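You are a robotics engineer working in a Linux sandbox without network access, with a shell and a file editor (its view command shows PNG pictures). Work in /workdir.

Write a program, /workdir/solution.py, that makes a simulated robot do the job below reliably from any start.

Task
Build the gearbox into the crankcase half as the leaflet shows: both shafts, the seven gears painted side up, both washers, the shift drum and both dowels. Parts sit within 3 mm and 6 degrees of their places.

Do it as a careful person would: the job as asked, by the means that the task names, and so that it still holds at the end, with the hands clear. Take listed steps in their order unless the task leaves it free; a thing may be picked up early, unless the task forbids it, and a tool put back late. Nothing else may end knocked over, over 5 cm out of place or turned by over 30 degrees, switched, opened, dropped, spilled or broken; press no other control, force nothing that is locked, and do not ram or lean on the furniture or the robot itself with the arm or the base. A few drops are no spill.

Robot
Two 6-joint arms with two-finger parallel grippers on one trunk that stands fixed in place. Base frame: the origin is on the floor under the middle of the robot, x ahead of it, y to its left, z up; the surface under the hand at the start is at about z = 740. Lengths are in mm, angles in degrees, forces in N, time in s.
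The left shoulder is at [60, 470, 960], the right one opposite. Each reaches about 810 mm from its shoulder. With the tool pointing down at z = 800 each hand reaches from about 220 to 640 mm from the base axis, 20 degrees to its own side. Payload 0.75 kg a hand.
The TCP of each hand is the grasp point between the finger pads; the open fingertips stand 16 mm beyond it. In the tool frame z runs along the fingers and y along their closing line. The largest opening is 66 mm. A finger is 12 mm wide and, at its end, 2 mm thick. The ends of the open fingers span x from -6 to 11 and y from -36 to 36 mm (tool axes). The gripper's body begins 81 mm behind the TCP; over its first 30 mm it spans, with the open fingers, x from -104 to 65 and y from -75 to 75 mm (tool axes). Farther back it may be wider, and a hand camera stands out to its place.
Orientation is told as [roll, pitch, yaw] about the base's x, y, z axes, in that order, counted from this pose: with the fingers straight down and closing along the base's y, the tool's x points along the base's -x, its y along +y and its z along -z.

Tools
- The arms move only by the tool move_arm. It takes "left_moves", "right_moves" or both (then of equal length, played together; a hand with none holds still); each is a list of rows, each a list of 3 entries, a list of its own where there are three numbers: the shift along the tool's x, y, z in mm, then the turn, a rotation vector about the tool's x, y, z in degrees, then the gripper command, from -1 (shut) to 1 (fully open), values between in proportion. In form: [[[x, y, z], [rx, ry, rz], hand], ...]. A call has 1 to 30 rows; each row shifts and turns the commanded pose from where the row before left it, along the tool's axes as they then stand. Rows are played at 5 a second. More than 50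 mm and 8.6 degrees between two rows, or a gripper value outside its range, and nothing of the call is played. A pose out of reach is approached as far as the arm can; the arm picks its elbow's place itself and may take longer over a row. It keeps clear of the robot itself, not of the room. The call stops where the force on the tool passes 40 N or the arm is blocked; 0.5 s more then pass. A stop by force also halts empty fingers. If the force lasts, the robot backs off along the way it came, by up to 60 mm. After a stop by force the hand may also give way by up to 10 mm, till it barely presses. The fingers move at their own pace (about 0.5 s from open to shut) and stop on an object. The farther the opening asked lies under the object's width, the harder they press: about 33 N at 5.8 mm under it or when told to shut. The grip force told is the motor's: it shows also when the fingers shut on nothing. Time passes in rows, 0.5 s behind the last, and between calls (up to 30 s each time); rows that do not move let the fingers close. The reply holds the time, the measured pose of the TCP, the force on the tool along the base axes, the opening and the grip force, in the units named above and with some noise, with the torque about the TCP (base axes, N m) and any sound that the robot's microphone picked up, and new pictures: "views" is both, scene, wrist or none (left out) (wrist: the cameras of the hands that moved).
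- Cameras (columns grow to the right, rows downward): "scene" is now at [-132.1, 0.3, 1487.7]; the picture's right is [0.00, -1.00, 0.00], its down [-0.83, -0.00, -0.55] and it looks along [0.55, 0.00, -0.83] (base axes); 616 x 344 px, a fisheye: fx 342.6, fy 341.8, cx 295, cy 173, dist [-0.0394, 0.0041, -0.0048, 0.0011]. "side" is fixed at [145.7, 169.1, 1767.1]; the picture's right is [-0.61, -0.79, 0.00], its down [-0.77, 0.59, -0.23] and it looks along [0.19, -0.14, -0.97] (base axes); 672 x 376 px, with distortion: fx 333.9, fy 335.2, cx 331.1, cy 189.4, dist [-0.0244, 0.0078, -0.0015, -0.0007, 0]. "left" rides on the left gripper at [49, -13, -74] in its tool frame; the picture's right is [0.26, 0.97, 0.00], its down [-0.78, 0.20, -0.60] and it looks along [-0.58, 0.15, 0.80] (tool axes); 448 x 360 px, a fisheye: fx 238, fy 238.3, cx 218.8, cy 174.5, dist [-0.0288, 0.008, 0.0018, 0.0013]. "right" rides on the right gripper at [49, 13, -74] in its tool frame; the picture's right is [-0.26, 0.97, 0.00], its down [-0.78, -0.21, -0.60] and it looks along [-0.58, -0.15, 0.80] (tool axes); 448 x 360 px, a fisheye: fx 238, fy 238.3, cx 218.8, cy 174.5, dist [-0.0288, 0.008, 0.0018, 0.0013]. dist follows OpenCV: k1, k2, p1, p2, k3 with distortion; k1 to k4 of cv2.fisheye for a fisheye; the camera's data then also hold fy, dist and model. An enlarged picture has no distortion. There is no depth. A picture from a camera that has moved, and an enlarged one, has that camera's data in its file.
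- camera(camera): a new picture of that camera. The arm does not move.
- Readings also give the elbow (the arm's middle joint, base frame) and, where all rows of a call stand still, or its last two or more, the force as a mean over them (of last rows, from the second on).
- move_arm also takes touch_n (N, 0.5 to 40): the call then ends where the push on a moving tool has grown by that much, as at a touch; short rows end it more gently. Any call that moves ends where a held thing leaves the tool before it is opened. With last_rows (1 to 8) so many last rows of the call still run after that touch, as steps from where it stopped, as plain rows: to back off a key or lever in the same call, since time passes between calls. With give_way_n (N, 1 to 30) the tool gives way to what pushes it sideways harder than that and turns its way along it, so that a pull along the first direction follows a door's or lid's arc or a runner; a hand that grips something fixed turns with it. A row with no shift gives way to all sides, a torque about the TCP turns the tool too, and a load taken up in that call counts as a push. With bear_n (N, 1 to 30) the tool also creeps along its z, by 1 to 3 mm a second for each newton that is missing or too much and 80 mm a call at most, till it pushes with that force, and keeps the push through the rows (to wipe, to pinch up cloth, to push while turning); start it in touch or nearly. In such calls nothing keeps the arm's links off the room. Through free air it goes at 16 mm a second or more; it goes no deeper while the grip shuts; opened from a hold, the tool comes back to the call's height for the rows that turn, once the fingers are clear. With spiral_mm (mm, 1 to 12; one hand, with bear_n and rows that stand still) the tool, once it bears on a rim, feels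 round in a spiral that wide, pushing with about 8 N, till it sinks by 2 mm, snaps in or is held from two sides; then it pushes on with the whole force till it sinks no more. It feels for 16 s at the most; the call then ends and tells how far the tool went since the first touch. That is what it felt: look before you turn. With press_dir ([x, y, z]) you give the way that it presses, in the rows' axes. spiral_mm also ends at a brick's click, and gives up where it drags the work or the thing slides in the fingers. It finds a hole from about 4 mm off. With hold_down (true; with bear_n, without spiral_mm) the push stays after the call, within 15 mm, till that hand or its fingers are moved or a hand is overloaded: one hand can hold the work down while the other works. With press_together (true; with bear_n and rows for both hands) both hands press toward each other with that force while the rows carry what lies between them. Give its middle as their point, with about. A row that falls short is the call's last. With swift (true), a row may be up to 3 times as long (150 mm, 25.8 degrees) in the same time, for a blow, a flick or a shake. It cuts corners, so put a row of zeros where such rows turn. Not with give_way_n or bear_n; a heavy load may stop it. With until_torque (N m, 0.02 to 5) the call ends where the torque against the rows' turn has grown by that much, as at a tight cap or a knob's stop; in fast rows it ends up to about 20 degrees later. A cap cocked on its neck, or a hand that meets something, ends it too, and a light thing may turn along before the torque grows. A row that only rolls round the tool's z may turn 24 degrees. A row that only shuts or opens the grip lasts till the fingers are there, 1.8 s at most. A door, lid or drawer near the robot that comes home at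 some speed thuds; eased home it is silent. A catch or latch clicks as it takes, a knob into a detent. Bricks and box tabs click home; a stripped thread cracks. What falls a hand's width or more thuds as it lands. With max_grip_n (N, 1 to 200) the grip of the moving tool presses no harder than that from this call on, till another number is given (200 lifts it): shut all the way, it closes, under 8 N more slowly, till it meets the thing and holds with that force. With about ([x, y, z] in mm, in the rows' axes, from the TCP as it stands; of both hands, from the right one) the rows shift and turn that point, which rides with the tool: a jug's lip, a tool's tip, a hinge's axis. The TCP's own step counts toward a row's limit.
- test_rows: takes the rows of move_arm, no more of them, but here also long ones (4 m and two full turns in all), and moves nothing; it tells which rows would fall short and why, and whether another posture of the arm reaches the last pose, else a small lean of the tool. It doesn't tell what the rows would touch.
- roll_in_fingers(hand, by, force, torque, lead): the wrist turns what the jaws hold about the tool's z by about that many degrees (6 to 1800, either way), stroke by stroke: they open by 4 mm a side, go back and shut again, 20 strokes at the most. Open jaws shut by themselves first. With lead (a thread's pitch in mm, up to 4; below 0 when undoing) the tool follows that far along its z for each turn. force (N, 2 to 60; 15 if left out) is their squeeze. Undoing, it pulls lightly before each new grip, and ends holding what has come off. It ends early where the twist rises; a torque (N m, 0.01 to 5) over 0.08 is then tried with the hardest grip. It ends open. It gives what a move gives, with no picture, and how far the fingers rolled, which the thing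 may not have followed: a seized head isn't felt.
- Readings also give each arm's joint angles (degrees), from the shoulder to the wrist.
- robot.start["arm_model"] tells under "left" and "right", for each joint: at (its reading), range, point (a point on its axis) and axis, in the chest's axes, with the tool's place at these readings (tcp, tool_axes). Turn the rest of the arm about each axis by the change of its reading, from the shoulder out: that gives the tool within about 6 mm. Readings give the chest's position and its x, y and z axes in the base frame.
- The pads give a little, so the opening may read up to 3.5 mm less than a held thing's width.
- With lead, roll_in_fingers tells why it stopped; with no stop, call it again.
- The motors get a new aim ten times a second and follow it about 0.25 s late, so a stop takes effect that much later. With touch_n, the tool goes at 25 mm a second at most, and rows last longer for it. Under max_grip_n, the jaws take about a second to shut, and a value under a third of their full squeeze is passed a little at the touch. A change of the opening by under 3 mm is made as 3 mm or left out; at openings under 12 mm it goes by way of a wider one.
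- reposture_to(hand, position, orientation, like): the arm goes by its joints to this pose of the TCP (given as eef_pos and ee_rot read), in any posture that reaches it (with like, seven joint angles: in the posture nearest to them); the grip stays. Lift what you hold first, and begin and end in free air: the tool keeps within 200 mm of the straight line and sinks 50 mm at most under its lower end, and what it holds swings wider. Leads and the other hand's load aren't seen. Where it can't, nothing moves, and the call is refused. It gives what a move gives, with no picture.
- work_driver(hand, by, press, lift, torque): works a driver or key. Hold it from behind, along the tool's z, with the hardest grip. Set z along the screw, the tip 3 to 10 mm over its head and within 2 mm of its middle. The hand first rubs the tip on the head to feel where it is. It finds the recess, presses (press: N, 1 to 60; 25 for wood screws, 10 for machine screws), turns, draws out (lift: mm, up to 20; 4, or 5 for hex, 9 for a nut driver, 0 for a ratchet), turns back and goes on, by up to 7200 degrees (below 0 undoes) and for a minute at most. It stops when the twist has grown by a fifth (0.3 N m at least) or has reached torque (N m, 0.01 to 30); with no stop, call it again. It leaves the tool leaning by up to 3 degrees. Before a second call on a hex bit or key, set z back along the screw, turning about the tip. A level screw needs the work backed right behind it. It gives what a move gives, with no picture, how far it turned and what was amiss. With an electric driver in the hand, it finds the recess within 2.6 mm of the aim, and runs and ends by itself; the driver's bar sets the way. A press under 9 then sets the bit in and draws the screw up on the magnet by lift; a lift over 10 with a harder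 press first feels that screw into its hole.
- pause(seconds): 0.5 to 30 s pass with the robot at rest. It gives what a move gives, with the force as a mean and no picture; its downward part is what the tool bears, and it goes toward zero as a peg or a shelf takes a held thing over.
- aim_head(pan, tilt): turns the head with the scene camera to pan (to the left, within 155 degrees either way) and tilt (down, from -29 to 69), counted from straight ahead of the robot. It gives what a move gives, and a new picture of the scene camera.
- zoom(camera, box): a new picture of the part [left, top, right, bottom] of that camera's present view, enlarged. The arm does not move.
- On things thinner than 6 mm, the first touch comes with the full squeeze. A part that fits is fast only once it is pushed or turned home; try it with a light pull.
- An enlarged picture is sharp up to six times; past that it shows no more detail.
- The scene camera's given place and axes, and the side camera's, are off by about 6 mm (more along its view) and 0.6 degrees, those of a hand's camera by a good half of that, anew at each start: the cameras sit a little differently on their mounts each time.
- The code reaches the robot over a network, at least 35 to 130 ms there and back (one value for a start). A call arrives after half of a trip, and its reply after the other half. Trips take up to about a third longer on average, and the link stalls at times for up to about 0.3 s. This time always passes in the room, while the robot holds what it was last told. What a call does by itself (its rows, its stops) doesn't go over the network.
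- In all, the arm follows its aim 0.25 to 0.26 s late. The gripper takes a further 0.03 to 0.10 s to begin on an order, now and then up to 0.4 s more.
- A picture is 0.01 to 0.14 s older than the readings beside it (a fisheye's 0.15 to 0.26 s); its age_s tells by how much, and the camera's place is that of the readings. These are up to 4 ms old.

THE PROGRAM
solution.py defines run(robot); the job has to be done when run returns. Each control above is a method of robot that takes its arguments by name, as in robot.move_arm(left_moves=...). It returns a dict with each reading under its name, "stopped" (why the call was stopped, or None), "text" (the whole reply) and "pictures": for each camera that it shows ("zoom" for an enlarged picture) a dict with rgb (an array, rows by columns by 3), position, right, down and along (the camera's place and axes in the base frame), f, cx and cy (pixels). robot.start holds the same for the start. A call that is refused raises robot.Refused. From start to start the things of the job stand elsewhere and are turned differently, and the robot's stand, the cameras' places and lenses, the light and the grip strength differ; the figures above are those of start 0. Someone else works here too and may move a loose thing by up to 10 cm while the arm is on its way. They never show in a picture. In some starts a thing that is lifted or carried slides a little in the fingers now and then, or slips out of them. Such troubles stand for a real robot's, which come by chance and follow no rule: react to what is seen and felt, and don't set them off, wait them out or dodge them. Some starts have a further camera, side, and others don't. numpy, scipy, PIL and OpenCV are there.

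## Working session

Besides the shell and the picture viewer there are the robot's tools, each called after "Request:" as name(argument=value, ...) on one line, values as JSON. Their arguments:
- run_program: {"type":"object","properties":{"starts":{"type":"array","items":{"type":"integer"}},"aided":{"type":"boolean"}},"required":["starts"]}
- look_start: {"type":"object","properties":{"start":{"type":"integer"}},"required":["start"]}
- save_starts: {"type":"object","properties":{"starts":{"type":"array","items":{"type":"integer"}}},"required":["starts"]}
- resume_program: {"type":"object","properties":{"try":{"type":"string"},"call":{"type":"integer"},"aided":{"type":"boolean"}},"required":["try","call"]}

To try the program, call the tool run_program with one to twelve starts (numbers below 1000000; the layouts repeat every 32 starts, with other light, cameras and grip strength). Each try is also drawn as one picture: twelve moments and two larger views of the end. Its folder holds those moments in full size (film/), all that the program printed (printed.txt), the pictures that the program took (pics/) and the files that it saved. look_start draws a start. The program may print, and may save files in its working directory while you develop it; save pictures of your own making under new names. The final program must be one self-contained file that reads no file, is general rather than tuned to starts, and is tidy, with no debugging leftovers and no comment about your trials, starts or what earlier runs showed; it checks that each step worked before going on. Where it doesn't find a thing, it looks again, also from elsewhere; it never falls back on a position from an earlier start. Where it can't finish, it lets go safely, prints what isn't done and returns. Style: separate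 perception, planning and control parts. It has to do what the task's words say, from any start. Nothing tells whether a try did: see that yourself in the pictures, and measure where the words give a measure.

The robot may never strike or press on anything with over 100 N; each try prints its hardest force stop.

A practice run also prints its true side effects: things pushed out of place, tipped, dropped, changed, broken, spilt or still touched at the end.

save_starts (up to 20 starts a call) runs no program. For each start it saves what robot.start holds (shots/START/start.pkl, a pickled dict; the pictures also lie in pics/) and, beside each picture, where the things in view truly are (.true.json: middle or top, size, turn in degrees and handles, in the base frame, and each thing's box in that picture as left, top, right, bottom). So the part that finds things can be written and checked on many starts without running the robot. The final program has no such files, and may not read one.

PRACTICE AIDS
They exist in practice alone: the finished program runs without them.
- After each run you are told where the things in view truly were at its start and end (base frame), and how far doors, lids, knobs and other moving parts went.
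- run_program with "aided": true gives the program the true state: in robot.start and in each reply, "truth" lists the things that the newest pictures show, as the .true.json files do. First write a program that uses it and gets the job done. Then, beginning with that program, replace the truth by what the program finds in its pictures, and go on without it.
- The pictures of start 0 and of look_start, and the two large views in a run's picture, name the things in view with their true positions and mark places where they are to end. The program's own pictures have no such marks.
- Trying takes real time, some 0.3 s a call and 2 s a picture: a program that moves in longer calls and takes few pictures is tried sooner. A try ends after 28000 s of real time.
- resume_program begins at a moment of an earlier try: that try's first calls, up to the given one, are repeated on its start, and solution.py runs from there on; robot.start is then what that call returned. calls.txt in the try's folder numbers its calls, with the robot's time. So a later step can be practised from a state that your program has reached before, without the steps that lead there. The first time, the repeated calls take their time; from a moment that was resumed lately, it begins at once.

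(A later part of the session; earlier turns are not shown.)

Request:
run_program(starts=[232,233,234,235,236,237,238,239,240,241,242,243])

```text
start 232: the program ran to its end; ended at 897 s after 618 calls; force stops 0; side effects: none; picture: runs/035_start232/film.png
truly, at the start (base frame, mm): main shaft middle [600.0, -305.0, 803.0], turned 90.0 degrees; countershaft middle [550.0, -355.0, 795.0], turned 90.0 degrees; red marked gear middle [429.0, 126.0, 748.0], turned -73.0 degrees; yellow marked gear middle [619.0, 68.0, 748.0], turned -120.0 degrees; green marked gear middle [531.0, 112.0, 748.0], turned 106.0 degrees; blue marked gear middle [388.0, 27.0, 748.0], turned 83.0 degrees; white marked gear middle [325.0, 86.0, 748.0], turned -146.0 degrees; orange marked gear middle [389.0, -52.0, 748.0], turned 117.0 degrees; purple marked gear middle [344.0, 162.0, 748.0], turned 67.0 degrees; thrust washer middle [363.0, -283.0, 741.0], turned 98.0 degrees; case dowel middle [461.0, -357.0, 750.0], turned -148.0 degrees; thrust washer middle [374.0, -220.0, 741.0], turned 112.0 degrees; case dowel middle [362.0, -126.0, 750.0], turned 10.0 degrees; shift drum middle [374.0, -430.0, 785.0], turned -83.0 degrees; red bullet plug middle [352.0, -486.0, 746.0], turned 0.0 degrees
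truly, at the end (base frame, mm): main shaft middle [515.0, -116.0, 825.0], turned 110.0 degrees; countershaft middle [515.0, -155.0, 817.0], turned 162.0 degrees; red marked gear middle [515.0, -155.0, 792.0], turned -113.0 degrees; yellow marked gear middle [515.0, -155.0, 808.0], turned 134.0 degrees; green marked gear middle [515.0, -155.0, 823.0], turned 56.0 degrees; blue marked gear middle [515.0, -155.0, 838.0], turned 132.0 degrees; white marked gear middle [516.0, -116.0, 807.0], turned -126.0 degrees; orange marked gear middle [515.0, -116.0, 822.0], turned -173.0 degrees; purple marked gear middle [515.0, -116.0, 837.0], turned 132.0 degrees; thrust washer middle [515.0, -155.0, 846.0], turned 68.0 degrees; case dowel middle [447.0, -227.0, 804.0], turned -113.0 degrees; thrust washer middle [515.0, -116.0, 846.0], turned 122.0 degrees; case dowel middle [454.0, -12.0, 804.0], turned 9.0 degrees; shift drum middle [553.0, -194.0, 813.0], turned -73.0 degrees; red bullet plug middle [352.0, -486.0, 746.0], turned 0.0 degrees; white bullet plug middle [388.0, -516.0, 746.0], turned 0.0 degrees
The gearbox is built.
calls 619 real 1213 cpu 153 MB 295

start 233: the program ran to its end; ended at 806 s after 539 calls; force stops 0; side effects: none; picture: runs/035_start233/film.png
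truly, at the start (base frame, mm): main shaft middle [550.0, -155.0, 803.0], turned 90.0 degrees; countershaft middle [500.0, -205.0, 795.0], turned 90.0 degrees; red marked gear middle [545.0, 228.0, 748.0], turned 86.0 degrees; yellow marked gear middle [422.0, 313.0, 748.0], turned 119.0 degrees; green marked gear middle [458.0, 210.0, 748.0], turned -144.0 degrees; blue marked gear middle [314.0, 159.0, 748.0], turned -17.0 degrees; white marked gear middle [299.0, -72.0, 748.0], turned -82.0 degrees; orange marked gear middle [328.0, 235.0, 748.0], turned -138.0 degrees; purple marked gear middle [321.0, 22.0, 748.0], turned -102.0 degrees; thrust washer middle [310.0, -133.0, 741.0], turned 93.0 degrees; case dowel middle [621.0, -220.0, 750.0], turned -173.0 degrees; thrust washer middle [310.0, -186.0, 745.0], turned 97.0 degrees; shift drum middle [390.0, -264.0, 785.0], turned -176.0 degrees; yellow bullet plug middle [374.0, -336.0, 746.0], turned 0.0 degrees; red bullet plug middle [302.0, -336.0, 746.0], turned 0.0 degrees; white bullet plug middle [338.0, -366.0, 746.0], turned 0.0 degrees
truly, at the end (base frame, mm): main shaft middle [465.0, 34.0, 825.0], turned 169.0 degrees; countershaft middle [465.0, -5.0, 817.0], turned 136.0 degrees; red marked gear middle [465.0, -5.0, 792.0], turned 80.0 degrees; yellow marked gear middle [465.0, -5.0, 807.0], turned 40.0 degrees; green marked gear middle [465.0, -5.0, 823.0], turned -142.0 degrees; blue marked gear middle [465.0, -5.0, 838.0], turned -72.0 degrees; white marked gear middle [465.0, 34.0, 807.0], turned -94.0 degrees; orange marked gear middle [465.0, 34.0, 822.0], turned 176.0 degrees; purple marked gear middle [465.0, 34.0, 837.0], turned -127.0 degrees; thrust washer middle [465.0, -5.0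, 846.0], turned 51.0 degrees; case dowel middle [404.0, 138.0, 804.0], turned -85.0 degrees; thrust washer middle [465.0, 34.0, 846.0], turned 58.0 degrees; case dowel middle [397.0, -77.0, 804.0], turned 87.0 degrees; shift drum middle [503.0, -44.0, 813.0], turned 90.0 degrees; white bullet plug middle [338.0, -366.0, 746.0], turned 0.0 degrees; red bullet plug middle [302.0, -336.0, 746.0], turned 0.0 degrees
The gearbox is built.
calls 540 real 1128 cpu 135 MB 283

start 234: the program ran to its end; ended at 950 s after 653 calls; force stops 0; side effects: none; picture: runs/035_start234/film.png
truly, at the start (base frame, mm): main shaft middle [550.0, -255.0, 803.0], turned 90.0 degrees; countershaft middle [500.0, -305.0, 795.0], turned 90.0 degrees; red marked gear middle [594.0, 156.0, 748.0], turned 83.0 degrees; yellow marked gear middle [334.0, 90.0, 748.0], turned 137.0 degrees; green marked gear middle [306.0, -94.0, 748.0], turned 31.0 degrees; blue marked gear middle [505.0, 127.0, 748.0], turned -78.0 degrees; white marked gear middle [416.0, 184.0, 748.0], turned -180.0 degrees; orange marked gear middle [572.0, 55.0, 748.0], turned -125.0 degrees; purple marked gear middle [277.0, -226.0, 748.0], turned -73.0 degrees; thrust washer middle [337.0, -209.0, 741.0], turned 98.0 degrees; case dowel middle [295.0, -311.0, 750.0], turned 105.0 degrees; thrust washer middle [332.0, -300.0, 748.0], turned 90.0 degrees; shift drum middle [367.0, -362.0, 785.0], turned -67.0 degrees; red bullet plug middle [302.0, -436.0, 746.0], turned 0.0 degrees; yellow bullet plug middle [374.0, -436.0, 746.0], turned 0.0 degrees; white bullet plug middle [338.0, -466.0, 746.0], turned 0.0 degrees
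truly, at the end (base frame, mm): main shaft middle [465.0, -66.0, 825.0], turned 106.0 degrees; countershaft middle [465.0, -105.0, 817.0], turned 143.0 degrees; red marked gear middle [465.0, -105.0, 792.0], turned 115.0 degrees; yellow marked gear middle [465.0, -105.0, 808.0], turned 135.0 degrees; green marked gear middle [465.0, -105.0, 823.0], turned 66.0 degrees; blue marked gear middle [465.0, -105.0, 838.0], turned -43.0 degrees; white marked gear middle [465.0, -66.0, 807.0], turned -79.0 degrees; orange marked gear middle [465.0, -66.0, 823.0], turned -50.0 degrees; purple marked gear middle [465.0, -66.0, 838.0], turned 178.0 degrees; thrust washer middle [465.0, -105.0, 846.0], turned 118.0 degrees; thrust washer middle [465.0, -66.0, 846.0], turned 177.0 degrees; case dowel middle [397.0, -177.0, 804.0], turned -176.0 degrees; shift drum middle [503.0, -144.0, 813.0], turned -68.0 degrees; white bullet plug middle [338.0, -466.0, 746.0], turned 0.0 degrees; red bullet plug middle [302.0, -436.0, 746.0], turned 0.0 degrees; yellow bullet plug middle [374.0, -436.0, 746.0], turned 0.0 degrees
red gear: it is not where it was seen
The gearbox is built.
calls 654 real 1364 cpu 186 MB 274

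start 235: the program ran to its end; ended at 1531 s after 766 calls; force stops 0; side effects: none; picture: runs/035_start235/film.png
truly, at the start (base frame, mm): main shaft middle [500.0, -305.0, 803.0], turned 90.0 degrees; countershaft middle [450.0, -355.0, 795.0], turned 90.0 degrees; red marked gear middle [516.0, 77.0, 748.0], turned -167.0 degrees; yellow marked gear middle [439.0, 111.0, 748.0], turned 98.0 degrees; green marked gear middle [335.0, 70.0, 748.0], turned 79.0 degrees; blue marked gear middle [312.0, 139.0, 748.0], turned 88.0 degrees; white marked gear middle [371.0, 128.0, 748.0], turned -80.0 degrees; orange marked gear middle [263.0, 42.0, 748.0], turned 147.0 degrees; purple marked gear middle [284.0, -209.0, 748.0], turned 83.0 degrees; thrust washer middle [284.0, -278.0, 741.0], turned 98.0 degrees; case dowel middle [540.0, -74.0, 750.0], turned -2.0 degrees; thrust washer middle [264.0, -356.0, 746.0], turned 86.0 degrees; case dowel middle [545.0, -112.0, 750.0], turned 178.0 degrees; shift drum middle [302.0, -68.0, 785.0], turned 124.0 degrees; yellow bullet plug middle [324.0, -486.0, 746.0], turned 0.0 degrees; gearbox leaflet middle [694.0, -61.0, 873.0], turned -83.0 degrees
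truly, at the end (base frame, mm): main shaft middle [415.0, -116.0, 825.0], turned 113.0 degrees; countershaft middle [426.0, -193.0, 818.0], turned 168.0 degrees; red marked gear middle [422.0, -176.0, 804.0], turned -153.0 degrees; yellow marked gear middle [425.0, -188.0, 814.0], turned 132.0 degrees; green marked gear middle [427.0, -199.0, 823.0], turned 46.0 degrees; blue marked gear middle [429.0, -211.0, 833.0], turned 11.0 degrees; white marked gear middle [415.0, -116.0, 807.0], turned 147.0 degrees; orange marked gear middle [415.0, -116.0, 823.0], turned -144.0 degrees; purple marked gear middle [415.0, -116.0, 838.0], turned 132.0 degrees; thrust washer middle [415.0, -115.0, 846.0], turned 49.0 degrees; case dowel middle [540.0, -74.0, 750.0], turned -2.0 degrees; thrust washer middle [391.0, -125.0, 782.0], turned -131.0 degrees; case dowel middle [545.0, -112.0, 750.0], turned 178.0 degrees; shift drum middle [302.0, -68.0, 785.0], turned 124.0 degrees; white bullet plug middle [288.0, -516.0, 746.0], turned 0.0 degrees; red bullet plug middle [252.0, -486.0, 746.0], turned 0.0 degrees
blue gear: it is not where it was seen
countershaft's washer: it has shifted in the fingers
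countershaft's washer: it is not in its seat
countershaft's washer: it has not come along with the fingertips
countershaft's washer: it is nowhere to be seen
countershaft's washer: it has not come along with the fingertips
Not fitted: countershaft's washer, shift drum, left dowel, right dowel
calls 767 real 2196 cpu 747 MB 501

start 236: the program ran to its end; ended at 893 s after 591 calls; force stops 0; side effects: none; picture: runs/035_start236/film.png
truly, at the start (base frame, mm): main shaft middle [550.0, -155.0, 803.0], turned 90.0 degrees; countershaft middle [500.0, -205.0, 795.0], turned 90.0 degrees; red marked gear middle [559.0, 273.0, 748.0], turned -91.0 degrees; yellow marked gear middle [469.0, 288.0, 748.0], turned 89.0 degrees; green marked gear middle [416.0, 221.0, 748.0], turned 91.0 degrees; blue marked gear middle [304.0, 135.0, 748.0], turned -133.0 degrees; white marked gear middle [363.0, 228.0, 748.0], turned 79.0 degrees; orange marked gear middle [279.0, 201.0, 748.0], turned 122.0 degrees; purple marked gear middle [312.0, 1.0, 748.0], turned -77.0 degrees; thrust washer middle [320.0, -130.0, 741.0], turned 84.0 degrees; case dowel middle [601.0, -239.0, 750.0], turned 24.0 degrees; thrust washer middle [384.0, -270.0, 741.0], turned 100.0 degrees; case dowel middle [337.0, -85.0, 750.0], turned -153.0 degrees; shift drum middle [613.0, -72.0, 757.0], turned -97.0 degrees; red bullet plug middle [302.0, -336.0, 746.0], turned 0.0 degrees; yellow bullet plug middle [374.0, -336.0, 746.0], turned 0.0 degrees
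truly, at the end (base frame, mm): main shaft middle [465.0, 34.0, 825.0], turned 169.0 degrees; countershaft middle [465.0, -5.0, 817.0], turned 124.0 degrees; red marked gear middle [465.0, -5.0, 792.0], turned -138.0 degrees; yellow marked gear middle [465.0, -5.0, 808.0], turned -148.0 degrees; green marked gear middle [465.0, -5.0, 823.0], turned 53.0 degrees; blue marked gear middle [465.0, -5.0, 838.0], turned 173.0 degrees; white marked gear middle [465.0, 34.0, 807.0], turned 7.0 degrees; orange marked gear middle [465.0, 34.0, 822.0], turned 145.0 degrees; purple marked gear middle [465.0, 34.0, 837.0], turned -86.0 degrees; thrust washer middle [465.0, -4.0, 846.0], turned 49.0 degrees; case dowel middle [397.0, -77.0, 804.0], turned 59.0 degrees; thrust washer middle [465.0, 35.0, 846.0], turned 142.0 degrees; case dowel middle [404.0, 138.0, 804.0], turned -133.0 degrees; shift drum middle [503.0, -44.0, 813.0], turned 27.0 degrees; white bullet plug middle [338.0, -366.0, 746.0], turned 0.0 degrees; red bullet plug middle [302.0, -336.0, 746.0], turned 0.0 degrees
The gearbox is built.
calls 592 real 1192 cpu 145 MB 287

start 237: the program ran to its end; ended at 752 s after 530 calls; force stops 0; side effects: none; picture: runs/035_start237/film.png
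truly, at the start (base frame, mm): main shaft middle [550.0, -155.0, 803.0], turned 90.0 degrees; countershaft middle [500.0, -205.0, 795.0], turned 90.0 degrees; red marked gear middle [551.0, 264.0, 748.0], turned 59.0 degrees; yellow marked gear middle [462.0, 293.0, 748.0], turned -174.0 degrees; green marked gear middle [331.0, 173.0, 748.0], turned 101.0 degrees; blue marked gear middle [372.0, 267.0, 748.0], turned 96.0 degrees; white marked gear middle [329.0, 86.0, 748.0], turned 37.0 degrees; orange marked gear middle [452.0, 207.0, 748.0], turned 164.0 degrees; purple marked gear middle [323.0, 25.0, 748.0], turned -95.0 degrees; thrust washer middle [297.0, -147.0, 745.0], turned 82.0 degrees; case dowel middle [302.0, -65.0, 750.0], turned -108.0 degrees; thrust washer middle [312.0, -224.0, 741.0], turned 103.0 degrees; case dowel middle [368.0, -260.0, 750.0], turned 20.0 degrees; shift drum middle [480.0, -256.0, 785.0], turned 167.0 degrees; red bullet plug middle [302.0, -336.0, 746.0], turned 0.0 degrees; yellow bullet plug middle [374.0, -336.0, 746.0], turned 0.0 degrees
truly, at the end (base frame, mm): main shaft middle [465.0, 34.0, 825.0], turned 168.0 degrees; countershaft middle [465.0, -5.0, 817.0], turned 103.0 degrees; red marked gear middle [465.0, -5.0, 792.0], turned 8.0 degrees; yellow marked gear middle [465.0, -5.0, 807.0], turned -43.0 degrees; green marked gear middle [465.0, -5.0, 823.0], turned 42.0 degrees; blue marked gear middle [465.0, -5.0, 838.0], turned 11.0 degrees; white marked gear middle [465.0, 34.0, 807.0], turned 12.0 degrees; orange marked gear middle [465.0, 34.0, 823.0], turned 178.0 degrees; purple marked gear middle [465.0, 34.0, 838.0], turned -126.0 degrees; thrust washer middle [465.0, 34.0, 846.0], turned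 -24.0 degrees; case dowel middle [404.0, 138.0, 804.0], turned -88.0 degrees; thrust washer middle [465.0, -5.0, 846.0], turned 91.0 degrees; case dowel middle [397.0, -77.0, 804.0], turned 44.0 degrees; shift drum middle [503.0, -44.0, 813.0], turned 62.0 degrees; white bullet plug middle [338.0, -366.0, 746.0], turned 0.0 degrees; red bullet plug middle [302.0, -336.0, 746.0], turned 0.0 degrees
The gearbox is built.
calls 531 real 1124 cpu 137 MB 286

start 238: the program ran to its end; ended at 799 s after 546 calls; force stops 0; side effects: none; picture: runs/035_start238/film.png
truly, at the start (base frame, mm): main shaft middle [500.0, -305.0, 803.0], turned 90.0 degrees; countershaft middle [450.0, -355.0, 795.0], turned 90.0 degrees; red marked gear middle [534.0, 103.0, 748.0], turned 82.0 degrees; yellow marked gear middle [448.0, 126.0, 748.0], turned 89.0 degrees; green marked gear middle [302.0, 119.0, 748.0], turned -161.0 degrees; blue marked gear middle [240.0, 17.0, 748.0], turned -77.0 degrees; white marked gear middle [370.0, 83.0, 748.0], turned 167.0 degrees; orange marked gear middle [277.0, -133.0, 748.0], turned 42.0 degrees; purple marked gear middle [264.0, -205.0, 748.0], turned -166.0 degrees; thrust washer middle [264.0, -278.0, 741.0], turned 119.0 degrees; case dowel middle [272.0, -389.0, 750.0], turned 17.0 degrees; thrust washer middle [329.0, -421.0, 741.0], turned 96.0 degrees; case dowel middle [297.0, -42.0, 750.0], turned 80.0 degrees; shift drum middle [402.0, -256.0, 786.0], turned -159.0 degrees; yellow bullet plug middle [324.0, -486.0, 746.0], turned 0.0 degrees; red bullet plug middle [252.0, -486.0, 746.0], turned 0.0 degrees
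truly, at the end (base frame, mm): main shaft middle [415.0, -116.0, 825.0], turned 112.0 degrees; countershaft middle [415.0, -155.0, 817.0], turned 162.0 degrees; red marked gear middle [415.0, -155.0, 792.0], turned 107.0 degrees; yellow marked gear middle [415.0, -154.0, 808.0], turned 39.0 degrees; green marked gear middle [415.0, -155.0, 823.0], turned 176.0 degrees; blue marked gear middle [415.0, -155.0, 838.0], turned -3.0 degrees; white marked gear middle [415.0, -116.0, 807.0], turned -177.0 degrees; orange marked gear middle [415.0, -116.0, 822.0], turned 93.0 degrees; purple marked gear middle [415.0, -116.0, 837.0], turned -106.0 degrees; thrust washer middle [415.0, -154.0, 846.0], turned 82.0 degrees; case dowel middle [354.0, -12.0, 804.0], turned 55.0 degrees; thrust washer middle [415.0, -116.0, 846.0], turned -155.0 degrees; case dowel middle [347.0, -227.0, 804.0], turned -7.0 degrees; shift drum middle [453.0, -194.0, 813.0], turned -72.0 degrees; white bullet plug middle [288.0, -516.0, 746.0], turned 0.0 degrees; red bullet plug middle [252.0, -486.0, 746.0], turned 0.0 degrees
The gearbox is built.
calls 547 real 1206 cpu 146 MB 286

start 239: the program ran to its end; ended at 852 s after 577 calls; force stops 0; side effects: none; picture: runs/035_start239/film.png
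truly, at the start (base frame, mm): main shaft middle [550.0, -305.0, 803.0], turned 90.0 degrees; countershaft middle [500.0, -355.0, 795.0], turned 90.0 degrees; red marked gear middle [550.0, 80.0, 748.0], turned 90.0 degrees; yellow marked gear middle [461.0, 129.0, 748.0], turned -13.0 degrees; green marked gear middle [373.0, 79.0, 748.0], turned -159.0 degrees; blue marked gear middle [343.0, 154.0, 748.0], turned 173.0 degrees; white marked gear middle [329.0, 12.0, 748.0], turned -163.0 degrees; orange marked gear middle [301.0, -144.0, 748.0], turned 141.0 degrees; purple marked gear middle [305.0, -234.0, 748.0], turned 143.0 degrees; thrust washer middle [335.0, -297.0, 748.0], turned 100.0 degrees; case dowel middle [298.0, -408.0, 750.0], turned 111.0 degrees; thrust washer middle [327.0, -355.0, 747.0], turned 95.0 degrees; shift drum middle [382.0, -420.0, 785.0], turned -149.0 degrees; yellow bullet plug middle [374.0, -486.0, 746.0], turned 0.0 degrees; red bullet plug middle [302.0, -486.0, 746.0], turned 0.0 degrees; white bullet plug middle [338.0, -516.0, 746.0], turned 0.0 degrees
truly, at the end (base frame, mm): main shaft middle [465.0, -116.0, 825.0], turned 119.0 degrees; countershaft middle [465.0, -155.0, 817.0], turned 161.0 degrees; red marked gear middle [465.0, -154.0, 792.0], turned 126.0 degrees; yellow marked gear middle [465.0, -154.0, 808.0], turned 55.0 degrees; green marked gear middle [465.0, -154.0, 823.0], turned -164.0 degrees; blue marked gear middle [465.0, -155.0, 838.0], turned 163.0 degrees; white marked gear middle [465.0, -116.0, 807.0], turned -108.0 degrees; orange marked gear middle [465.0, -116.0, 822.0], turned 159.0 degrees; purple marked gear middle [465.0, -116.0, 837.0], turned 173.0 degrees; thrust washer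 middle [465.0, -116.0, 846.0], turned 145.0 degrees; case dowel middle [397.0, -227.0, 804.0], turned 140.0 degrees; thrust washer middle [465.0, -155.0, 846.0], turned 100.0 degrees; shift drum middle [503.0, -194.0, 813.0], turned -144.0 degrees; red bullet plug middle [302.0, -486.0, 746.0], turned 0.0 degrees; white bullet plug middle [338.0, -516.0, 746.0], turned 0.0 degrees; yellow bullet plug middle [374.0, -486.0, 746.0], turned 0.0 degrees
main shaft's washer: it is not where it was seen
The gearbox is built.
calls 578 real 1228 cpu 148 MB 286

start 240: the program ran to its end; ended at 918 s after 620 calls; force stops 0; side effects: none; picture: runs/035_start240/film.png
truly, at the start (base frame, mm): main shaft middle [550.0, -255.0, 803.0], turned 90.0 degrees; countershaft middle [500.0, -305.0, 795.0], turned 90.0 degrees; red marked gear middle [552.0, 123.0, 748.0], turned 91.0 degrees; yellow marked gear middle [440.0, 164.0, 748.0], turned 90.0 degrees; green marked gear middle [525.0, 193.0, 748.0], turned 5.0 degrees; blue marked gear middle [418.0, 99.0, 748.0], turned 1.0 degrees; white marked gear middle [295.0, 162.0, 748.0], turned -33.0 degrees; orange marked gear middle [309.0, 100.0, 748.0], turned 147.0 degrees; purple marked gear middle [322.0, -60.0, 748.0], turned 123.0 degrees; thrust washer middle [300.0, -251.0, 745.0], turned 86.0 degrees; case dowel middle [283.0, -135.0, 750.0], turned 148.0 degrees; thrust washer middle [347.0, -344.0, 741.0], turned 61.0 degrees; case dowel middle [565.0, -201.0, 750.0], turned 122.0 degrees; shift drum middle [350.0, -157.0, 785.0], turned -115.0 degrees; yellow bullet plug middle [374.0, -436.0, 746.0], turned 0.0 degrees; red bullet plug middle [302.0, -436.0, 746.0], turned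 0.0 degrees
truly, at the end (base frame, mm): main shaft middle [465.0, -66.0, 825.0], turned 109.0 degrees; countershaft middle [465.0, -105.0, 817.0], turned 156.0 degrees; red marked gear middle [465.0, -105.0, 792.0], turned 151.0 degrees; yellow marked gear middle [465.0, -105.0, 807.0], turned -166.0 degrees; green marked gear middle [465.0, -105.0, 823.0], turned 81.0 degrees; blue marked gear middle [465.0, -105.0, 838.0], turned 155.0 degrees; white marked gear middle [465.0, -66.0, 807.0], turned 142.0 degrees; orange marked gear middle [465.0, -66.0, 823.0], turned 162.0 degrees; purple marked gear middle [465.0, -66.0, 838.0], turned -151.0 degrees; thrust washer middle [465.0, -105.0, 846.0], turned 49.0 degrees; case dowel middle [404.0, 38.0, 804.0], turned 125.0 degrees; thrust washer middle [465.0, -65.0, 846.0], turned 72.0 degrees; case dowel middle [397.0, -177.0, 804.0], turned -3.0 degrees; shift drum middle [503.0, -144.0, 813.0], turned -155.0 degrees; white bullet plug middle [338.0, -466.0, 746.0], turned 0.0 degrees; red bullet plug middle [302.0, -436.0, 746.0], turned 0.0 degrees
The gearbox is built.
calls 621 real 1246 cpu 145 MB 278

start 241: the program ran to its end; ended at 905 s after 605 calls; force stops 0; side effects: none; picture: runs/035_start241/film.png
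truly, at the start (base frame, mm): main shaft middle [550.0, -155.0, 803.0], turned 90.0 degrees; countershaft middle [500.0, -205.0, 795.0], turned 90.0 degrees; red marked gear middle [556.0, 270.0, 748.0], turned 100.0 degrees; yellow marked gear middle [467.0, 284.0, 748.0], turned 93.0 degrees; green marked gear middle [351.0, 279.0, 748.0], turned -96.0 degrees; blue marked gear middle [323.0, 141.0, 748.0], turned -26.0 degrees; white marked gear middle [292.0, 209.0, 748.0], turned 165.0 degrees; orange marked gear middle [451.0, 216.0, 748.0], turned 167.0 degrees; purple marked gear middle [326.0, -53.0, 748.0], turned 58.0 degrees; thrust washer middle [343.0, -130.0, 741.0], turned 92.0 degrees; thrust washer middle [325.0, -249.0, 741.0], turned 84.0 degrees; case dowel middle [284.0, 44.0, 750.0], turned 60.0 degrees; shift drum middle [279.0, -183.0, 785.0], turned -144.0 degrees; red bullet plug middle [302.0, -336.0, 746.0], turned 0.0 degrees; yellow bullet plug middle [374.0, -336.0, 746.0], turned 0.0 degrees; white bullet plug middle [338.0, -366.0, 746.0], turned 0.0 degrees
truly, at the end (base frame, mm): main shaft middle [465.0, 34.0, 825.0], turned 171.0 degrees; countershaft middle [465.0, -5.0, 817.0], turned 125.0 degrees; red marked gear middle [465.0, -5.0, 792.0], turned 66.0 degrees; yellow marked gear middle [465.0, -5.0, 808.0], turned 72.0 degrees; green marked gear middle [465.0, -5.0, 823.0], turned 28.0 degrees; blue marked gear middle [465.0, -5.0, 838.0], turned -80.0 degrees; white marked gear middle [465.0, 34.0, 807.0], turned -178.0 degrees; orange marked gear middle [465.0, 34.0, 822.0], turned 174.0 degrees; purple marked gear middle [465.0, 34.0, 838.0], turned 8.0 degrees; thrust washer middle [465.0, -5.0, 846.0],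 turned 51.0 degrees; case dowel middle [397.0, -77.0, 804.0], turned -79.0 degrees; thrust washer middle [465.0, 34.0, 846.0], turned 179.0 degrees; case dowel middle [404.0, 138.0, 804.0], turned 45.0 degrees; shift drum middle [503.0, -44.0, 813.0], turned -143.0 degrees; white bullet plug middle [338.0, -366.0, 746.0], turned 0.0 degrees; red bullet plug middle [302.0, -336.0, 746.0], turned 0.0 degrees
orange gear: it left the fingers
The gearbox is built.
calls 606 real 1301 cpu 167 MB 285

start 242: the program ran to its end; ended at 1037 s after 685 calls; force stops 0; side effects: none; picture: runs/035_start242/film.png
truly, at the start (base frame, mm): main shaft middle [550.0, -205.0, 803.0], turned 90.0 degrees; countershaft middle [500.0, -255.0, 795.0], turned 90.0 degrees; red marked gear middle [521.0, 154.0, 748.0], turned 178.0 degrees; yellow marked gear middle [420.0, 222.0, 748.0], turned -10.0 degrees; green marked gear middle [582.0, 228.0, 748.0], turned -33.0 degrees; blue marked gear middle [317.0, 183.0, 748.0], turned -107.0 degrees; white marked gear middle [287.0, 130.0, 748.0], turned 3.0 degrees; orange marked gear middle [282.0, -16.0, 748.0], turned 58.0 degrees; purple marked gear middle [352.0, -23.0, 748.0], turned -81.0 degrees; thrust washer middle [321.0, -159.0, 741.0], turned 113.0 degrees; case dowel middle [278.0, -324.0, 750.0], turned -44.0 degrees; thrust washer middle [339.0, -293.0, 741.0], turned 120.0 degrees; case dowel middle [339.0, -68.0, 750.0], turned -90.0 degrees; shift drum middle [298.0, -167.0, 785.0], turned 134.0 degrees; red bullet plug middle [302.0, -386.0, 746.0], turned 0.0 degrees; yellow bullet plug middle [374.0, -386.0, 746.0], turned 0.0 degrees
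truly, at the end (base frame, mm): main shaft middle [465.0, -16.0, 825.0], turned 109.0 degrees; countershaft middle [465.0, -55.0, 817.0], turned 148.0 degrees; red marked gear middle [465.0, -55.0, 792.0], turned -86.0 degrees; yellow marked gear middle [465.0, -55.0, 808.0], turned 84.0 degrees; green marked gear middle [465.0, -55.0, 823.0], turned -71.0 degrees; blue marked gear middle [465.0, -55.0, 838.0], turned -20.0 degrees; white marked gear middle [465.0, -16.0, 807.0], turned 19.0 degrees; orange marked gear middle [465.0, -16.0, 822.0], turned 63.0 degrees; purple marked gear middle [465.0, -16.0, 837.0], turned -22.0 degrees; thrust washer middle [465.0, -55.0, 846.0], turned 109.0 degrees; case dowel middle [397.0, -127.0, 804.0], turned -55.0 degrees; thrust washer middle [465.0, -16.0, 846.0], turned 119.0 degrees; case dowel middle [404.0, 88.0, 804.0], turned -108.0 degrees; shift drum middle [503.0, -94.0, 813.0], turned -167.0 degrees; white bullet plug middle [338.0, -416.0, 746.0], turned 0.0 degrees; red bullet plug middle [302.0, -386.0, 746.0], turned 0.0 degrees
blue gear: it left the fingers
The gearbox is built.
calls 686 real 1405 cpu 167 MB 285

start 243: the program ran to its end; ended at 812 s after 540 calls; force stops 0; side effects: none; picture: runs/035_start243/film.png
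truly, at the start (base frame, mm): main shaft middle [550.0, -205.0, 803.0], turned 90.0 degrees; countershaft middle [500.0, -255.0, 795.0], turned 90.0 degrees; red marked gear middle [595.0, 195.0, 748.0], turned 162.0 degrees; yellow marked gear middle [469.0, 203.0, 748.0], turned 32.0 degrees; green marked gear middle [394.0, 170.0, 748.0], turned -12.0 degrees; blue marked gear middle [363.0, 238.0, 748.0], turned 84.0 degrees; white marked gear middle [300.0, 36.0, 748.0], turned -30.0 degrees; orange marked gear middle [330.0, -146.0, 748.0], turned 62.0 degrees; purple marked gear middle [301.0, 138.0, 748.0], turned 60.0 degrees; thrust washer middle [336.0, -201.0, 748.0], turned 96.0 degrees; case dowel middle [307.0, -63.0, 750.0], turned -150.0 degrees; thrust washer middle [311.0, -258.0, 745.0], turned 111.0 degrees; case dowel middle [643.0, -268.0, 750.0], turned 148.0 degrees; shift drum middle [419.0, -334.0, 785.0], turned -168.0 degrees; yellow bullet plug middle [374.0, -386.0, 746.0], turned 0.0 degrees; red bullet plug middle [302.0, -386.0, 746.0], turned 0.0 degrees
truly, at the end (base frame, mm): main shaft middle [465.0, -16.0, 825.0], turned 111.0 degrees; countershaft middle [465.0, -55.0, 817.0], turned 147.0 degrees; red marked gear middle [465.0, -55.0, 792.0], turned 117.0 degrees; yellow marked gear middle [465.0, -55.0, 808.0], turned -42.0 degrees; green marked gear middle [465.0, -55.0, 823.0], turned 64.0 degrees; blue marked gear middle [465.0, -55.0, 838.0], turned -147.0 degrees; white marked gear middle [465.0, -16.0, 807.0], turned -5.0 degrees; orange marked gear middle [465.0, -16.0, 822.0], turned 82.0 degrees; purple marked gear middle [465.0, -16.0, 837.0], turned 0.0 degrees; thrust washer middle [465.0, -16.0, 846.0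], turned 170.0 degrees; case dowel middle [404.0, 88.0, 804.0], turned -134.0 degrees; thrust washer middle [465.0, -55.0, 846.0], turned -89.0 degrees; case dowel middle [397.0, -127.0, 804.0], turned 175.0 degrees; shift drum middle [503.0, -94.0, 813.0], turned -82.0 degrees; white bullet plug middle [338.0, -416.0, 746.0], turned 0.0 degrees; red bullet plug middle [302.0, -386.0, 746.0], turned 0.0 degrees
The gearbox is built.
calls 541 real 1183 cpu 141 MB 281
```

```bash
cd /workdir; n=$(grep -n "plan countershaft's washer" runs/035_start235/trace.txt | head -1 | cut -d: -f1); tail -n +$n runs/035_start235/trace.txt | grep -v sighting | head -90 | cut -c1-190
```

```text
 430 plan countershaft's washer right 1.0 1.2 lean 11 14 1 0.0 
 431     move 12 [-150.34 -244.14  803.23] miss [-0.82 -0.41 -1.18] F [3.3 0.7 5.3] lead [ 0.06  0.32  0.03  0.16 -0.32 -0.03] w 65.9
 432 look right 230 369 [-0.02  0.38  1.24 -0.24  0.15 -0.1 ]
 433 measure countershaft's washer 85 85 54 87 0.9 [-151.18 -238.71  745.29] [-0.06 -0.36  0.93] moved [-0.08  1.07  0.02]
 434     move 1 [-153.08 -244.96  786.25] miss [1.73 1.54 1.25] F [-7.3 -2.5  3.9] lead [ 0.41 -0.03 -0.63 -0.01 -0.35  0.13] w 41.0
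 435     move 1 [-152.67 -243.03  781.41] miss [ 1.8  -0.17  0.46] F [-6.7 -3.9  3.8] lead [ 0.16  0.03 -0.71  0.11 -0.36 -0.24] w 41.0
 436     move 1 [-150.97 -243.52  781.4 ] miss [0.13 0.35 0.33] F [-4.  -1.5  0.2] lead [ 0.06 -0.72 -0.67 -0.   -0.31 -0.17] w 41.0
 437     move 1 [-149.66 -242.46  772.57] miss [-1.34 -0.91 -1.02] F [ 2.1 -0.5  3.7] lead [ 0.03  0.36 -0.21  0.24  0.05 -0.29] w 41.0
 438     move 1 [-149.24 -243.2   769.25] miss [-1.69  0.06  0.23] F [2.9 0.9 4.7] lead [ 0.01  0.08 -0.01  0.07  0.02 -0.17] w 41.0
 439     move 1 [-150.22 -242.02  769.28] miss [-0.69 -1.11 -0.32] F [3.7 0.8 0.4] lead [ 0.18 -0.57  0.03 -0.4   0.19  0.52] w 41.0
 440     move 1 [-150.53 -243.35  768.99] miss [-0.4   0.18 -0.08] F [ 4.1  2.9 -1.1] lead [-0.05 -0.61  0.14  0.2  -0.28 -0.1 ] w 41.0
 441     move 1 [-150.61 -243.29  766.17] miss [-0.3   0.15  0.32] F [2.3 0.4 5. ] lead [ 0.36  0.05 -0.03 -0.36 -0.07  0.41] w 41.0
 442     move 1 [-151.11 -243.06  764.96] miss [ 0.2  -0.08 -0.06] F [ 1.  -0.8  4.8] lead [ 0.23  0.14 -0.1  -0.13 -0.13  0.19] w 41.0
 443     move 1 [-150.5  -243.34  762.94] miss [-0.41  0.2   0.76] F [-1.6  1.   4.3] lead [ 0.13 -0.08 -0.4  -0.13  0.06  0.36] w 41.0
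 444     move 1 [-150.69 -243.09  760.73] miss [-0.24 -0.05 -0.29] F [-1.2 -0.6 10. ] lead [ 0.31  0.14 -0.13 -0.19 -0.16  0.25] w 41.0
 445     move 1 [-150.48 -243.06  760.62] miss [-0.44 -0.08 -1.13] F [ 0.3 -3.5 16.9] lead [ 0.33  0.39 -0.1  -0.13 -0.29 -0.04] w 40.6
 446     move 1 [-150.59 -243.09  760.61] miss [0.11 0.04 0.01] F [1.  0.6 5.8] lead [-0.04 -0.55 -0.16  0.23 -0.   -0.29] w 40.6
 446 at part -1.5 [-0.35 -0.05  1.55] [1.  0.6 5.8]
 447 gripped 25.6 [-0.38 -0.67  1.04] [1.4 1.4 0.5]
 449     move 13 [ -0.98 -39.08 904.41] miss [1.79 2.51 1.76] F [-4.5 -5.   1.2] lead [ 0.13  0.05 -1.3  -0.2   0.47  0.27] w 25.6
 450 look right 224 240 [ 0.04 -0.24  0.06  0.02 -0.06  0.05]
 451 held countershaft's washer 63 82 shift [-1.03 -0.11 -4.22] turn [ -0.71 -26.14  -0.17] w 25.6
 451 replanned 3.3 [ -0.64   2.63  -1.98 -18.46   4.22   9.79]
 452     move 2 [ -2.34 -35.47 897.86] miss [2.51 1.53 3.56] F [-12.5 -16.   -1.9] lead [ 0.08 -0.22 -1.44 -0.57  0.53 -0.25] w 25.6
 453 look right 213 237 [-0.16 -0.11 -0.05  0.08 -0.03 -0.06]
 454 held countershaft's washer 74 83 shift [ 0.02  0.09 -0.2 ] turn [-0.14 -0.27 -0.11] w 25.6
 454 replanned 2.6 [ 0.05 -0.05 -0.2  -0.3  -0.13 -0.  ]
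 455     move 1 [  1.34 -34.28 892.97] miss [-1.07  0.25 -2.23] F [-6.6 -7.9  0.4] lead [ 0.12  0.07 -1.5  -0.23  0.63 -0.01] w 25.6
 456     move 1 [  1.14 -34.08 891.48] miss [-0.44  0.63 -1.51] F [1.7 1.5 2.6] lead [ 0.2  -0.04 -0.79 -0.04  0.26  0.11] w 25.6
 457     move 1 [  1.75 -33.39 889.07] miss [-1.04 -0.04 -0.59] F [2.6 2.5 3.5] lead [ 0.2   0.03 -0.84  0.07  0.57  0.05] w 25.6
 458     move 1 [  1.05 -33.08 887.98] miss [-0.37 -0.37 -1.92] F [0.6 0.2 3.2] lead [ 0.14 -0.35 -0.35  0.14 -0.06  0.17] w 25.6
 459     move 1 [ -0.42 -32.17 884.71] miss [ 1.14 -1.27  0.27] F [1.8 1.7 4.3] lead [-0.1  -0.03 -0.67 -0.08  0.18 -0.12] w 25.6
 460     move 1 [  0.56 -32.67 885.7 ] miss [ 0.39 -0.59 -0.96] F [-5.3 -6.4 -1. ] lead [-0.23 -1.25 -0.87 -0.34  0.19 -0.35] w 25.6
 460 over mouth [ 0.52 -0.42 -6.47]
 461     move 1 [  0.07 -34.02 875.37] miss [-0.62  0.09  0.27] F [-13.1 -15.1  -0.9] lead [-0.03 -0.18 -1.07 -0.14  0.52 -0.16] w 25.6
 461 entered 0 [0.31 0.16 3.78] [-13.1 -15.1  -0.9]
 462     move 1 [  0.39 -32.73 870.16] miss [-0.4  -1.37 -6.79] F [ 7.9 11.6 16.3] lead [-0.24  0.25 -0.19  0.01 -0.41 -0.39] w 16.6
 462 TROUBLE holding it has shifted in the fingers
 463     move 2 [ -0.14 -33.41 877.09] miss [0.52 0.68 8.07] F [ -6.9  -7.4 -13.9] lead [-0.03 -3.   -1.75 -0.43  1.11 -0.79] w 16.3
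 464     move 12 [-121.89 -272.96  830.85] miss [-26.2   -9.53 -57.73] F [ 8.6  1.1 -0.6] lead [-0.05 -2.    0.18  0.25  0.07  0.5 ] w 1.0
 464 TROUBLE holding it has shifted in the fingers
 465     move 2 [-123.12 -274.49  843.84] miss [1.23 1.53 2.01] F [-1.1  0.6 -1.7] lead [ 0.31 -1.95 -1.   -0.07  0.67  0.31] w 1.0
 466     move 2 [-124.41 -276.05  864.04] miss [ 1.28  1.56 -0.21] F [-2.   0.3 -6.9] lead [ 0.17 -1.66 -1.1   0.15  0.45  0.58] w 1.0
 467 TROUBLE countershaft's washer it has shifted in the fingers
 467 comb [-133.   -260.    752.74] 386 225
 468     move 3 [-154.03 -279.46  942.71] miss [-1.21  0.28 -2.07] F [9.3 2.  0.6] lead [ 0.46 -1.04  0.1  -0.23 -0.38  0.23] w 65.9
 469 look right 57 57 [ 6.85  0.46 -1.35  0.3   1.17  0.05]
 471     move 1 [ -53.9  -214.96  876.7 ] miss [2.98 2.25 1.21] F [-9.3 -6.3 -0.2] lead [ 0.16  0.12 -1.53  0.05  0.81 -0.38] w 65.9
 472 look right 126 140 [ 0.34  2.05  1.53 -0.74  0.03  0.07]
 473 inspected countershaft's washer [-136.32 -269.02  753.7 ] 0.76 [-137.59 -268.96  753.65] [0.4  0.92 0.01]
 473 plan countershaft's washer right 3.4 2.7 lean 48 35 1 0.0 
 475     move 7 [-134.26 -260.45  814.94] miss [ 1.76  1.56 -1.92] F [1.4 1.7 3. ] lead [ 0.    0.53 -0.72 -0.13  0.27  0.14] w 65.9
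 476 look right 0 0 [0. 0. 0. 0. 0. 0.]
 477 measure countershaft's washer 85 86 85 86 0.9 [-137.24 -270.16  754.37] [0.4  0.92 0.  ] moved [ 0.75 -0.28  0.73]
 478     move 1 [-135.28 -261.47  795.6 ] miss [ 3.02  2.   -1.3 ] F [-6.4 -4.3  3.5] lead [-0.19  0.47 -1.46 -0.17 -0.01 -0.  ] w 41.0
 479     move 1 [-132.   -259.19  794.69] miss [0.25 0.05 0.96] F [-7.3 -4.   2.7] lead [-0.06  0.32 -1.31 -0.19  0.68 -0.25] w 41.0
 480     move 2 [-132.52 -259.64  770.32] miss [0.79 0.5  1.06] F [-5.5 -4.5  3.9] lead [-0.04  0.13 -1.3  -0.23  0.33  0.15] w 41.0
 481     move 1 [-130.23 -257.86  770.51] miss [-1.47 -1.28  0.14] F [-5.4 -4.4  2.2] lead [-0.08 -0.7  -0.95 -0.11  0.55 -0.41] w 41.0
 482     move 1 [-129.73 -257.38  769.8 ] miss [-1.99 -1.76  0.03] F [4.5 3.8 0.3] lead [-0.21 -0.61 -0.28 -0.04  0.34  0.12] w 41.0
 483     move 1 [-130.04 -258.19  768.99] miss [-1.73 -0.99 -0.13] F [2.7 3.  1.4] lead [-0.09 -0.65 -0.09 -0.12  0.22 -0.03] w 41.0
 484     move 1 [-131.43 -257.97  769.  ] miss [-0.32 -1.21 -0.28] F [4.6 3.  1.1] lead [ 0.05 -0.6  -0.08 -0.17  0.17 -0.31] w 41.0
 485     move 1 [-131.93 -258.37  768.8 ] miss [ 0.17 -0.8   0.21] F [3.5 3.  1.5] lead [-0.26 -0.6  -0.14 -0.33  0.42 -0.49] w 41.0
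 486     move 1 [-132.11 -259.18  764.58] miss [ 0.35 -0.02  1.72] F [2.1 1.7 4.1] lead [-0.25 -0.06 -0.42 -0.3   0.46 -0.06] w 41.0
 487     move 1 [-133.2  -260.77  761.89] miss [1.44 1.55 0.19] F [-3.8 -2.8  4.2] lead [-0.16  0.03 -0.8  -0.42  0.33 -0.05] w 41.0
 488     move 1 [-134.08 -261.75  759.8 ] miss [ 2.37  2.58 -0.42] F [-6.3 -5.1  8.8] lead [ 0.07  0.19 -1.12 -0.11  0.38 -0.23] w 40.6
 489     move 1 [-133.87 -261.63  759.72] miss [ 2.19  2.53 -2.42] F [-6.9 -4.7 12. ] lead [ 0.07  0.52 -1.16  0.02  0.34 -0.5 ] w 40.6
 490     move 1 [-133.77 -261.61  759.64] miss [ 2.11  2.59 -2.39] F [-7.2 -6.5 14.8] lead [ 0.19  0.71 -1.23  0.16  0.12 -0.47] w 40.6
 491     move 1 [-133.77 -261.51  759.74] miss [ 0.  -0.1 -0.1] F [2.4 3.2 3.7] lead [-0.11 -0.62 -0.37 -0.14  0.37 -0.35] w 40.6
 491 at part -1.6 [2.17 2.54 1.48] [2.4 3.2 3.7]
 492 gripped 26.6 [2.17 2.74 1.48] [1.7 1.2 0.7]
 494     move 16 [  0.03 -34.19 901.23] miss [-0.03  0.82 -1.5 ] F [2.1 2.6 4.1] lead [ 0.05 -0.01 -0.56 -0.15  0.2  -0.32] w 26.6
 495 look right 170 229 [ 0.58  0.12  0.49  0.03  0.11 -0.  ]
 496 held countershaft's washer 67 85 shift [-1.71  0.04  1.7 ] turn [-0.03  0.5  -0.02] w 26.6
 496 replanned 2.6 [-0.36 -1.67 -0.96  1.82 -0.03  0.  ]
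 497     move 1 [ -1.39 -36.16 890.72] miss [0.93 1.22 2.34] F [11.7 14.8 -1.9] lead [-0.14 -2.29 -0.95 -0.18  0.35 -0.05] w 26.6
 498     move 1 [  0.22 -34.39 889.27] miss [-0.49 -0.54  1.1 ] F [10.1 12.7  0.9] lead [-0.12 -1.23 -1.33 -0.13  0.66 -0.29] w 26.6
 499     move 1 [ -0.36 -35.29 885.78] miss [0.54 0.9  0.49] F [3.8 4.3 2.8] lead [-0.04  0.06 -1.34 -0.09  0.75 -0.12] w 26.6
 500     move 1 [ -0.46 -35.39 885.48] miss [ 0.64  1.01 -1.28] F [-6.2 -7.6  1.2] lead [ 0.12  0.15 -1.66 -0.43  0.5  -0.26] w 26.6
 501     move 1 [ -0.36 -35.29 885.48] miss [ 0.71  1.09 -0.03] F [-7.5 -8.7  0.6] lead [ 0.14  0.04 -1.69 -0.43  0.84 -0.64] w 26.6
 502     move 1 [ -0.36 -35.29 885.48] miss [ 0.71  1.09 -0.03] F [ -5.9 -10.4   0.3] lead [ 0.14  0.2  -2.   -0.43  0.95 -0.64] w 26.6
 503     move 1 [ -0.16 -34.99 885.68] miss [ 0.51  0.79 -0.24] F [-12.6 -15.1  -0.8] lead [ 0.16  0.25 -2.06 -0.46  0.9  -0.71] w 26.6
 504     move 1 [ -0.16 -34.79 885.78] miss [ 0.54  0.63 -0.13] F [-12.1 -14.7  -0.3] lead [ 0.12  0.33 -2.21 -0.48  0.93 -0.75] w 26.6
 504 over mouth [ 0.57  0.66 -5.57]
 505     move 1 [ -1.05 -35.93 875.67] miss [-0.2  -0.15  0.07] F [ -8.3 -11.9  -0.2] lead [ 0.03  0.11 -1.6  -0.32  0.6  -0.3 ] w 26.6
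 505 entered 0 [0.95 1.18 4.47] [ -8.3 -11.9  -0.2]
 506     move 1 [ -0.23 -35.32 862.88] miss [-0.48 -0.13  0.82] F [-4.8 -4.3  2.4] lead [-0.09 -0.33 -0.79 -0.09 -0.03 -0.12] w 26.6
 506 down 1.8 [ 0.13  0.58 -1.75] [-4.8 -4.3  2.4]
 508     move 4 [  0.55 -35.15 898.65] miss [0.12 0.52 2.14] F [-3.1 -4.1 -4.3] lead [ 0.   -2.23 -2.   -0.26  0.75 -0.48] w 33.6
 510 look right 271 338 [-0.32  0.16 -0.25 -0.1  -0.12  0.04]
 511 seated countershaft's washer 9 44 0.0 [-0.03  0.56  0.62] [-0.  0.  1.]
```

```bash
cd /workdir && cat dev/fits.py | head -20; python3 dev/fits.py washer 035_start235:430:500
```

```text
import sys; sys.path.insert(0,'/workdir/dev')
from off import *
# usage: fits.py pattern run[:lo:hi] ...
pat=sys.argv[1]; ims=[];labs=[]
for spec in sys.argv[2:]:
    run,*rg=spec.split(':'); lo,hi=(int(rg[0]),int(rg[1])) if rg else (0,10**9)
    log,notes=load('/workdir/runs/'+run)
    for n in notes:
        if n[1]=='fit' and lo<=n[0]<=hi and re.search(pat,n[2]):
            p=picture(log,n[0]); im=p['rgb'].copy()
            s=320/max(im.shape[:2]); im=cv2.resize(im,None,fx=s,fy=s,interpolation=cv2.INTER_AREA)
            im=np.clip(im*(170/max(np.percentile(im.mean(2),97),90)),0,255).astype(np.uint8)
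            for x,y in n[-1]: cv2.circle(im,(int(round((x+.5)*s-.5)),int(round((y+.5)*s-.5))),1,(255,0,255),-1)
            ims.append(im); labs.append(f'{run[9:]}:{n[0]} {n[2]}')
montage(ims[:24],6 if len(ims)>12 else 4,'fits.png',labs[:24]); print(len(ims))
7
```

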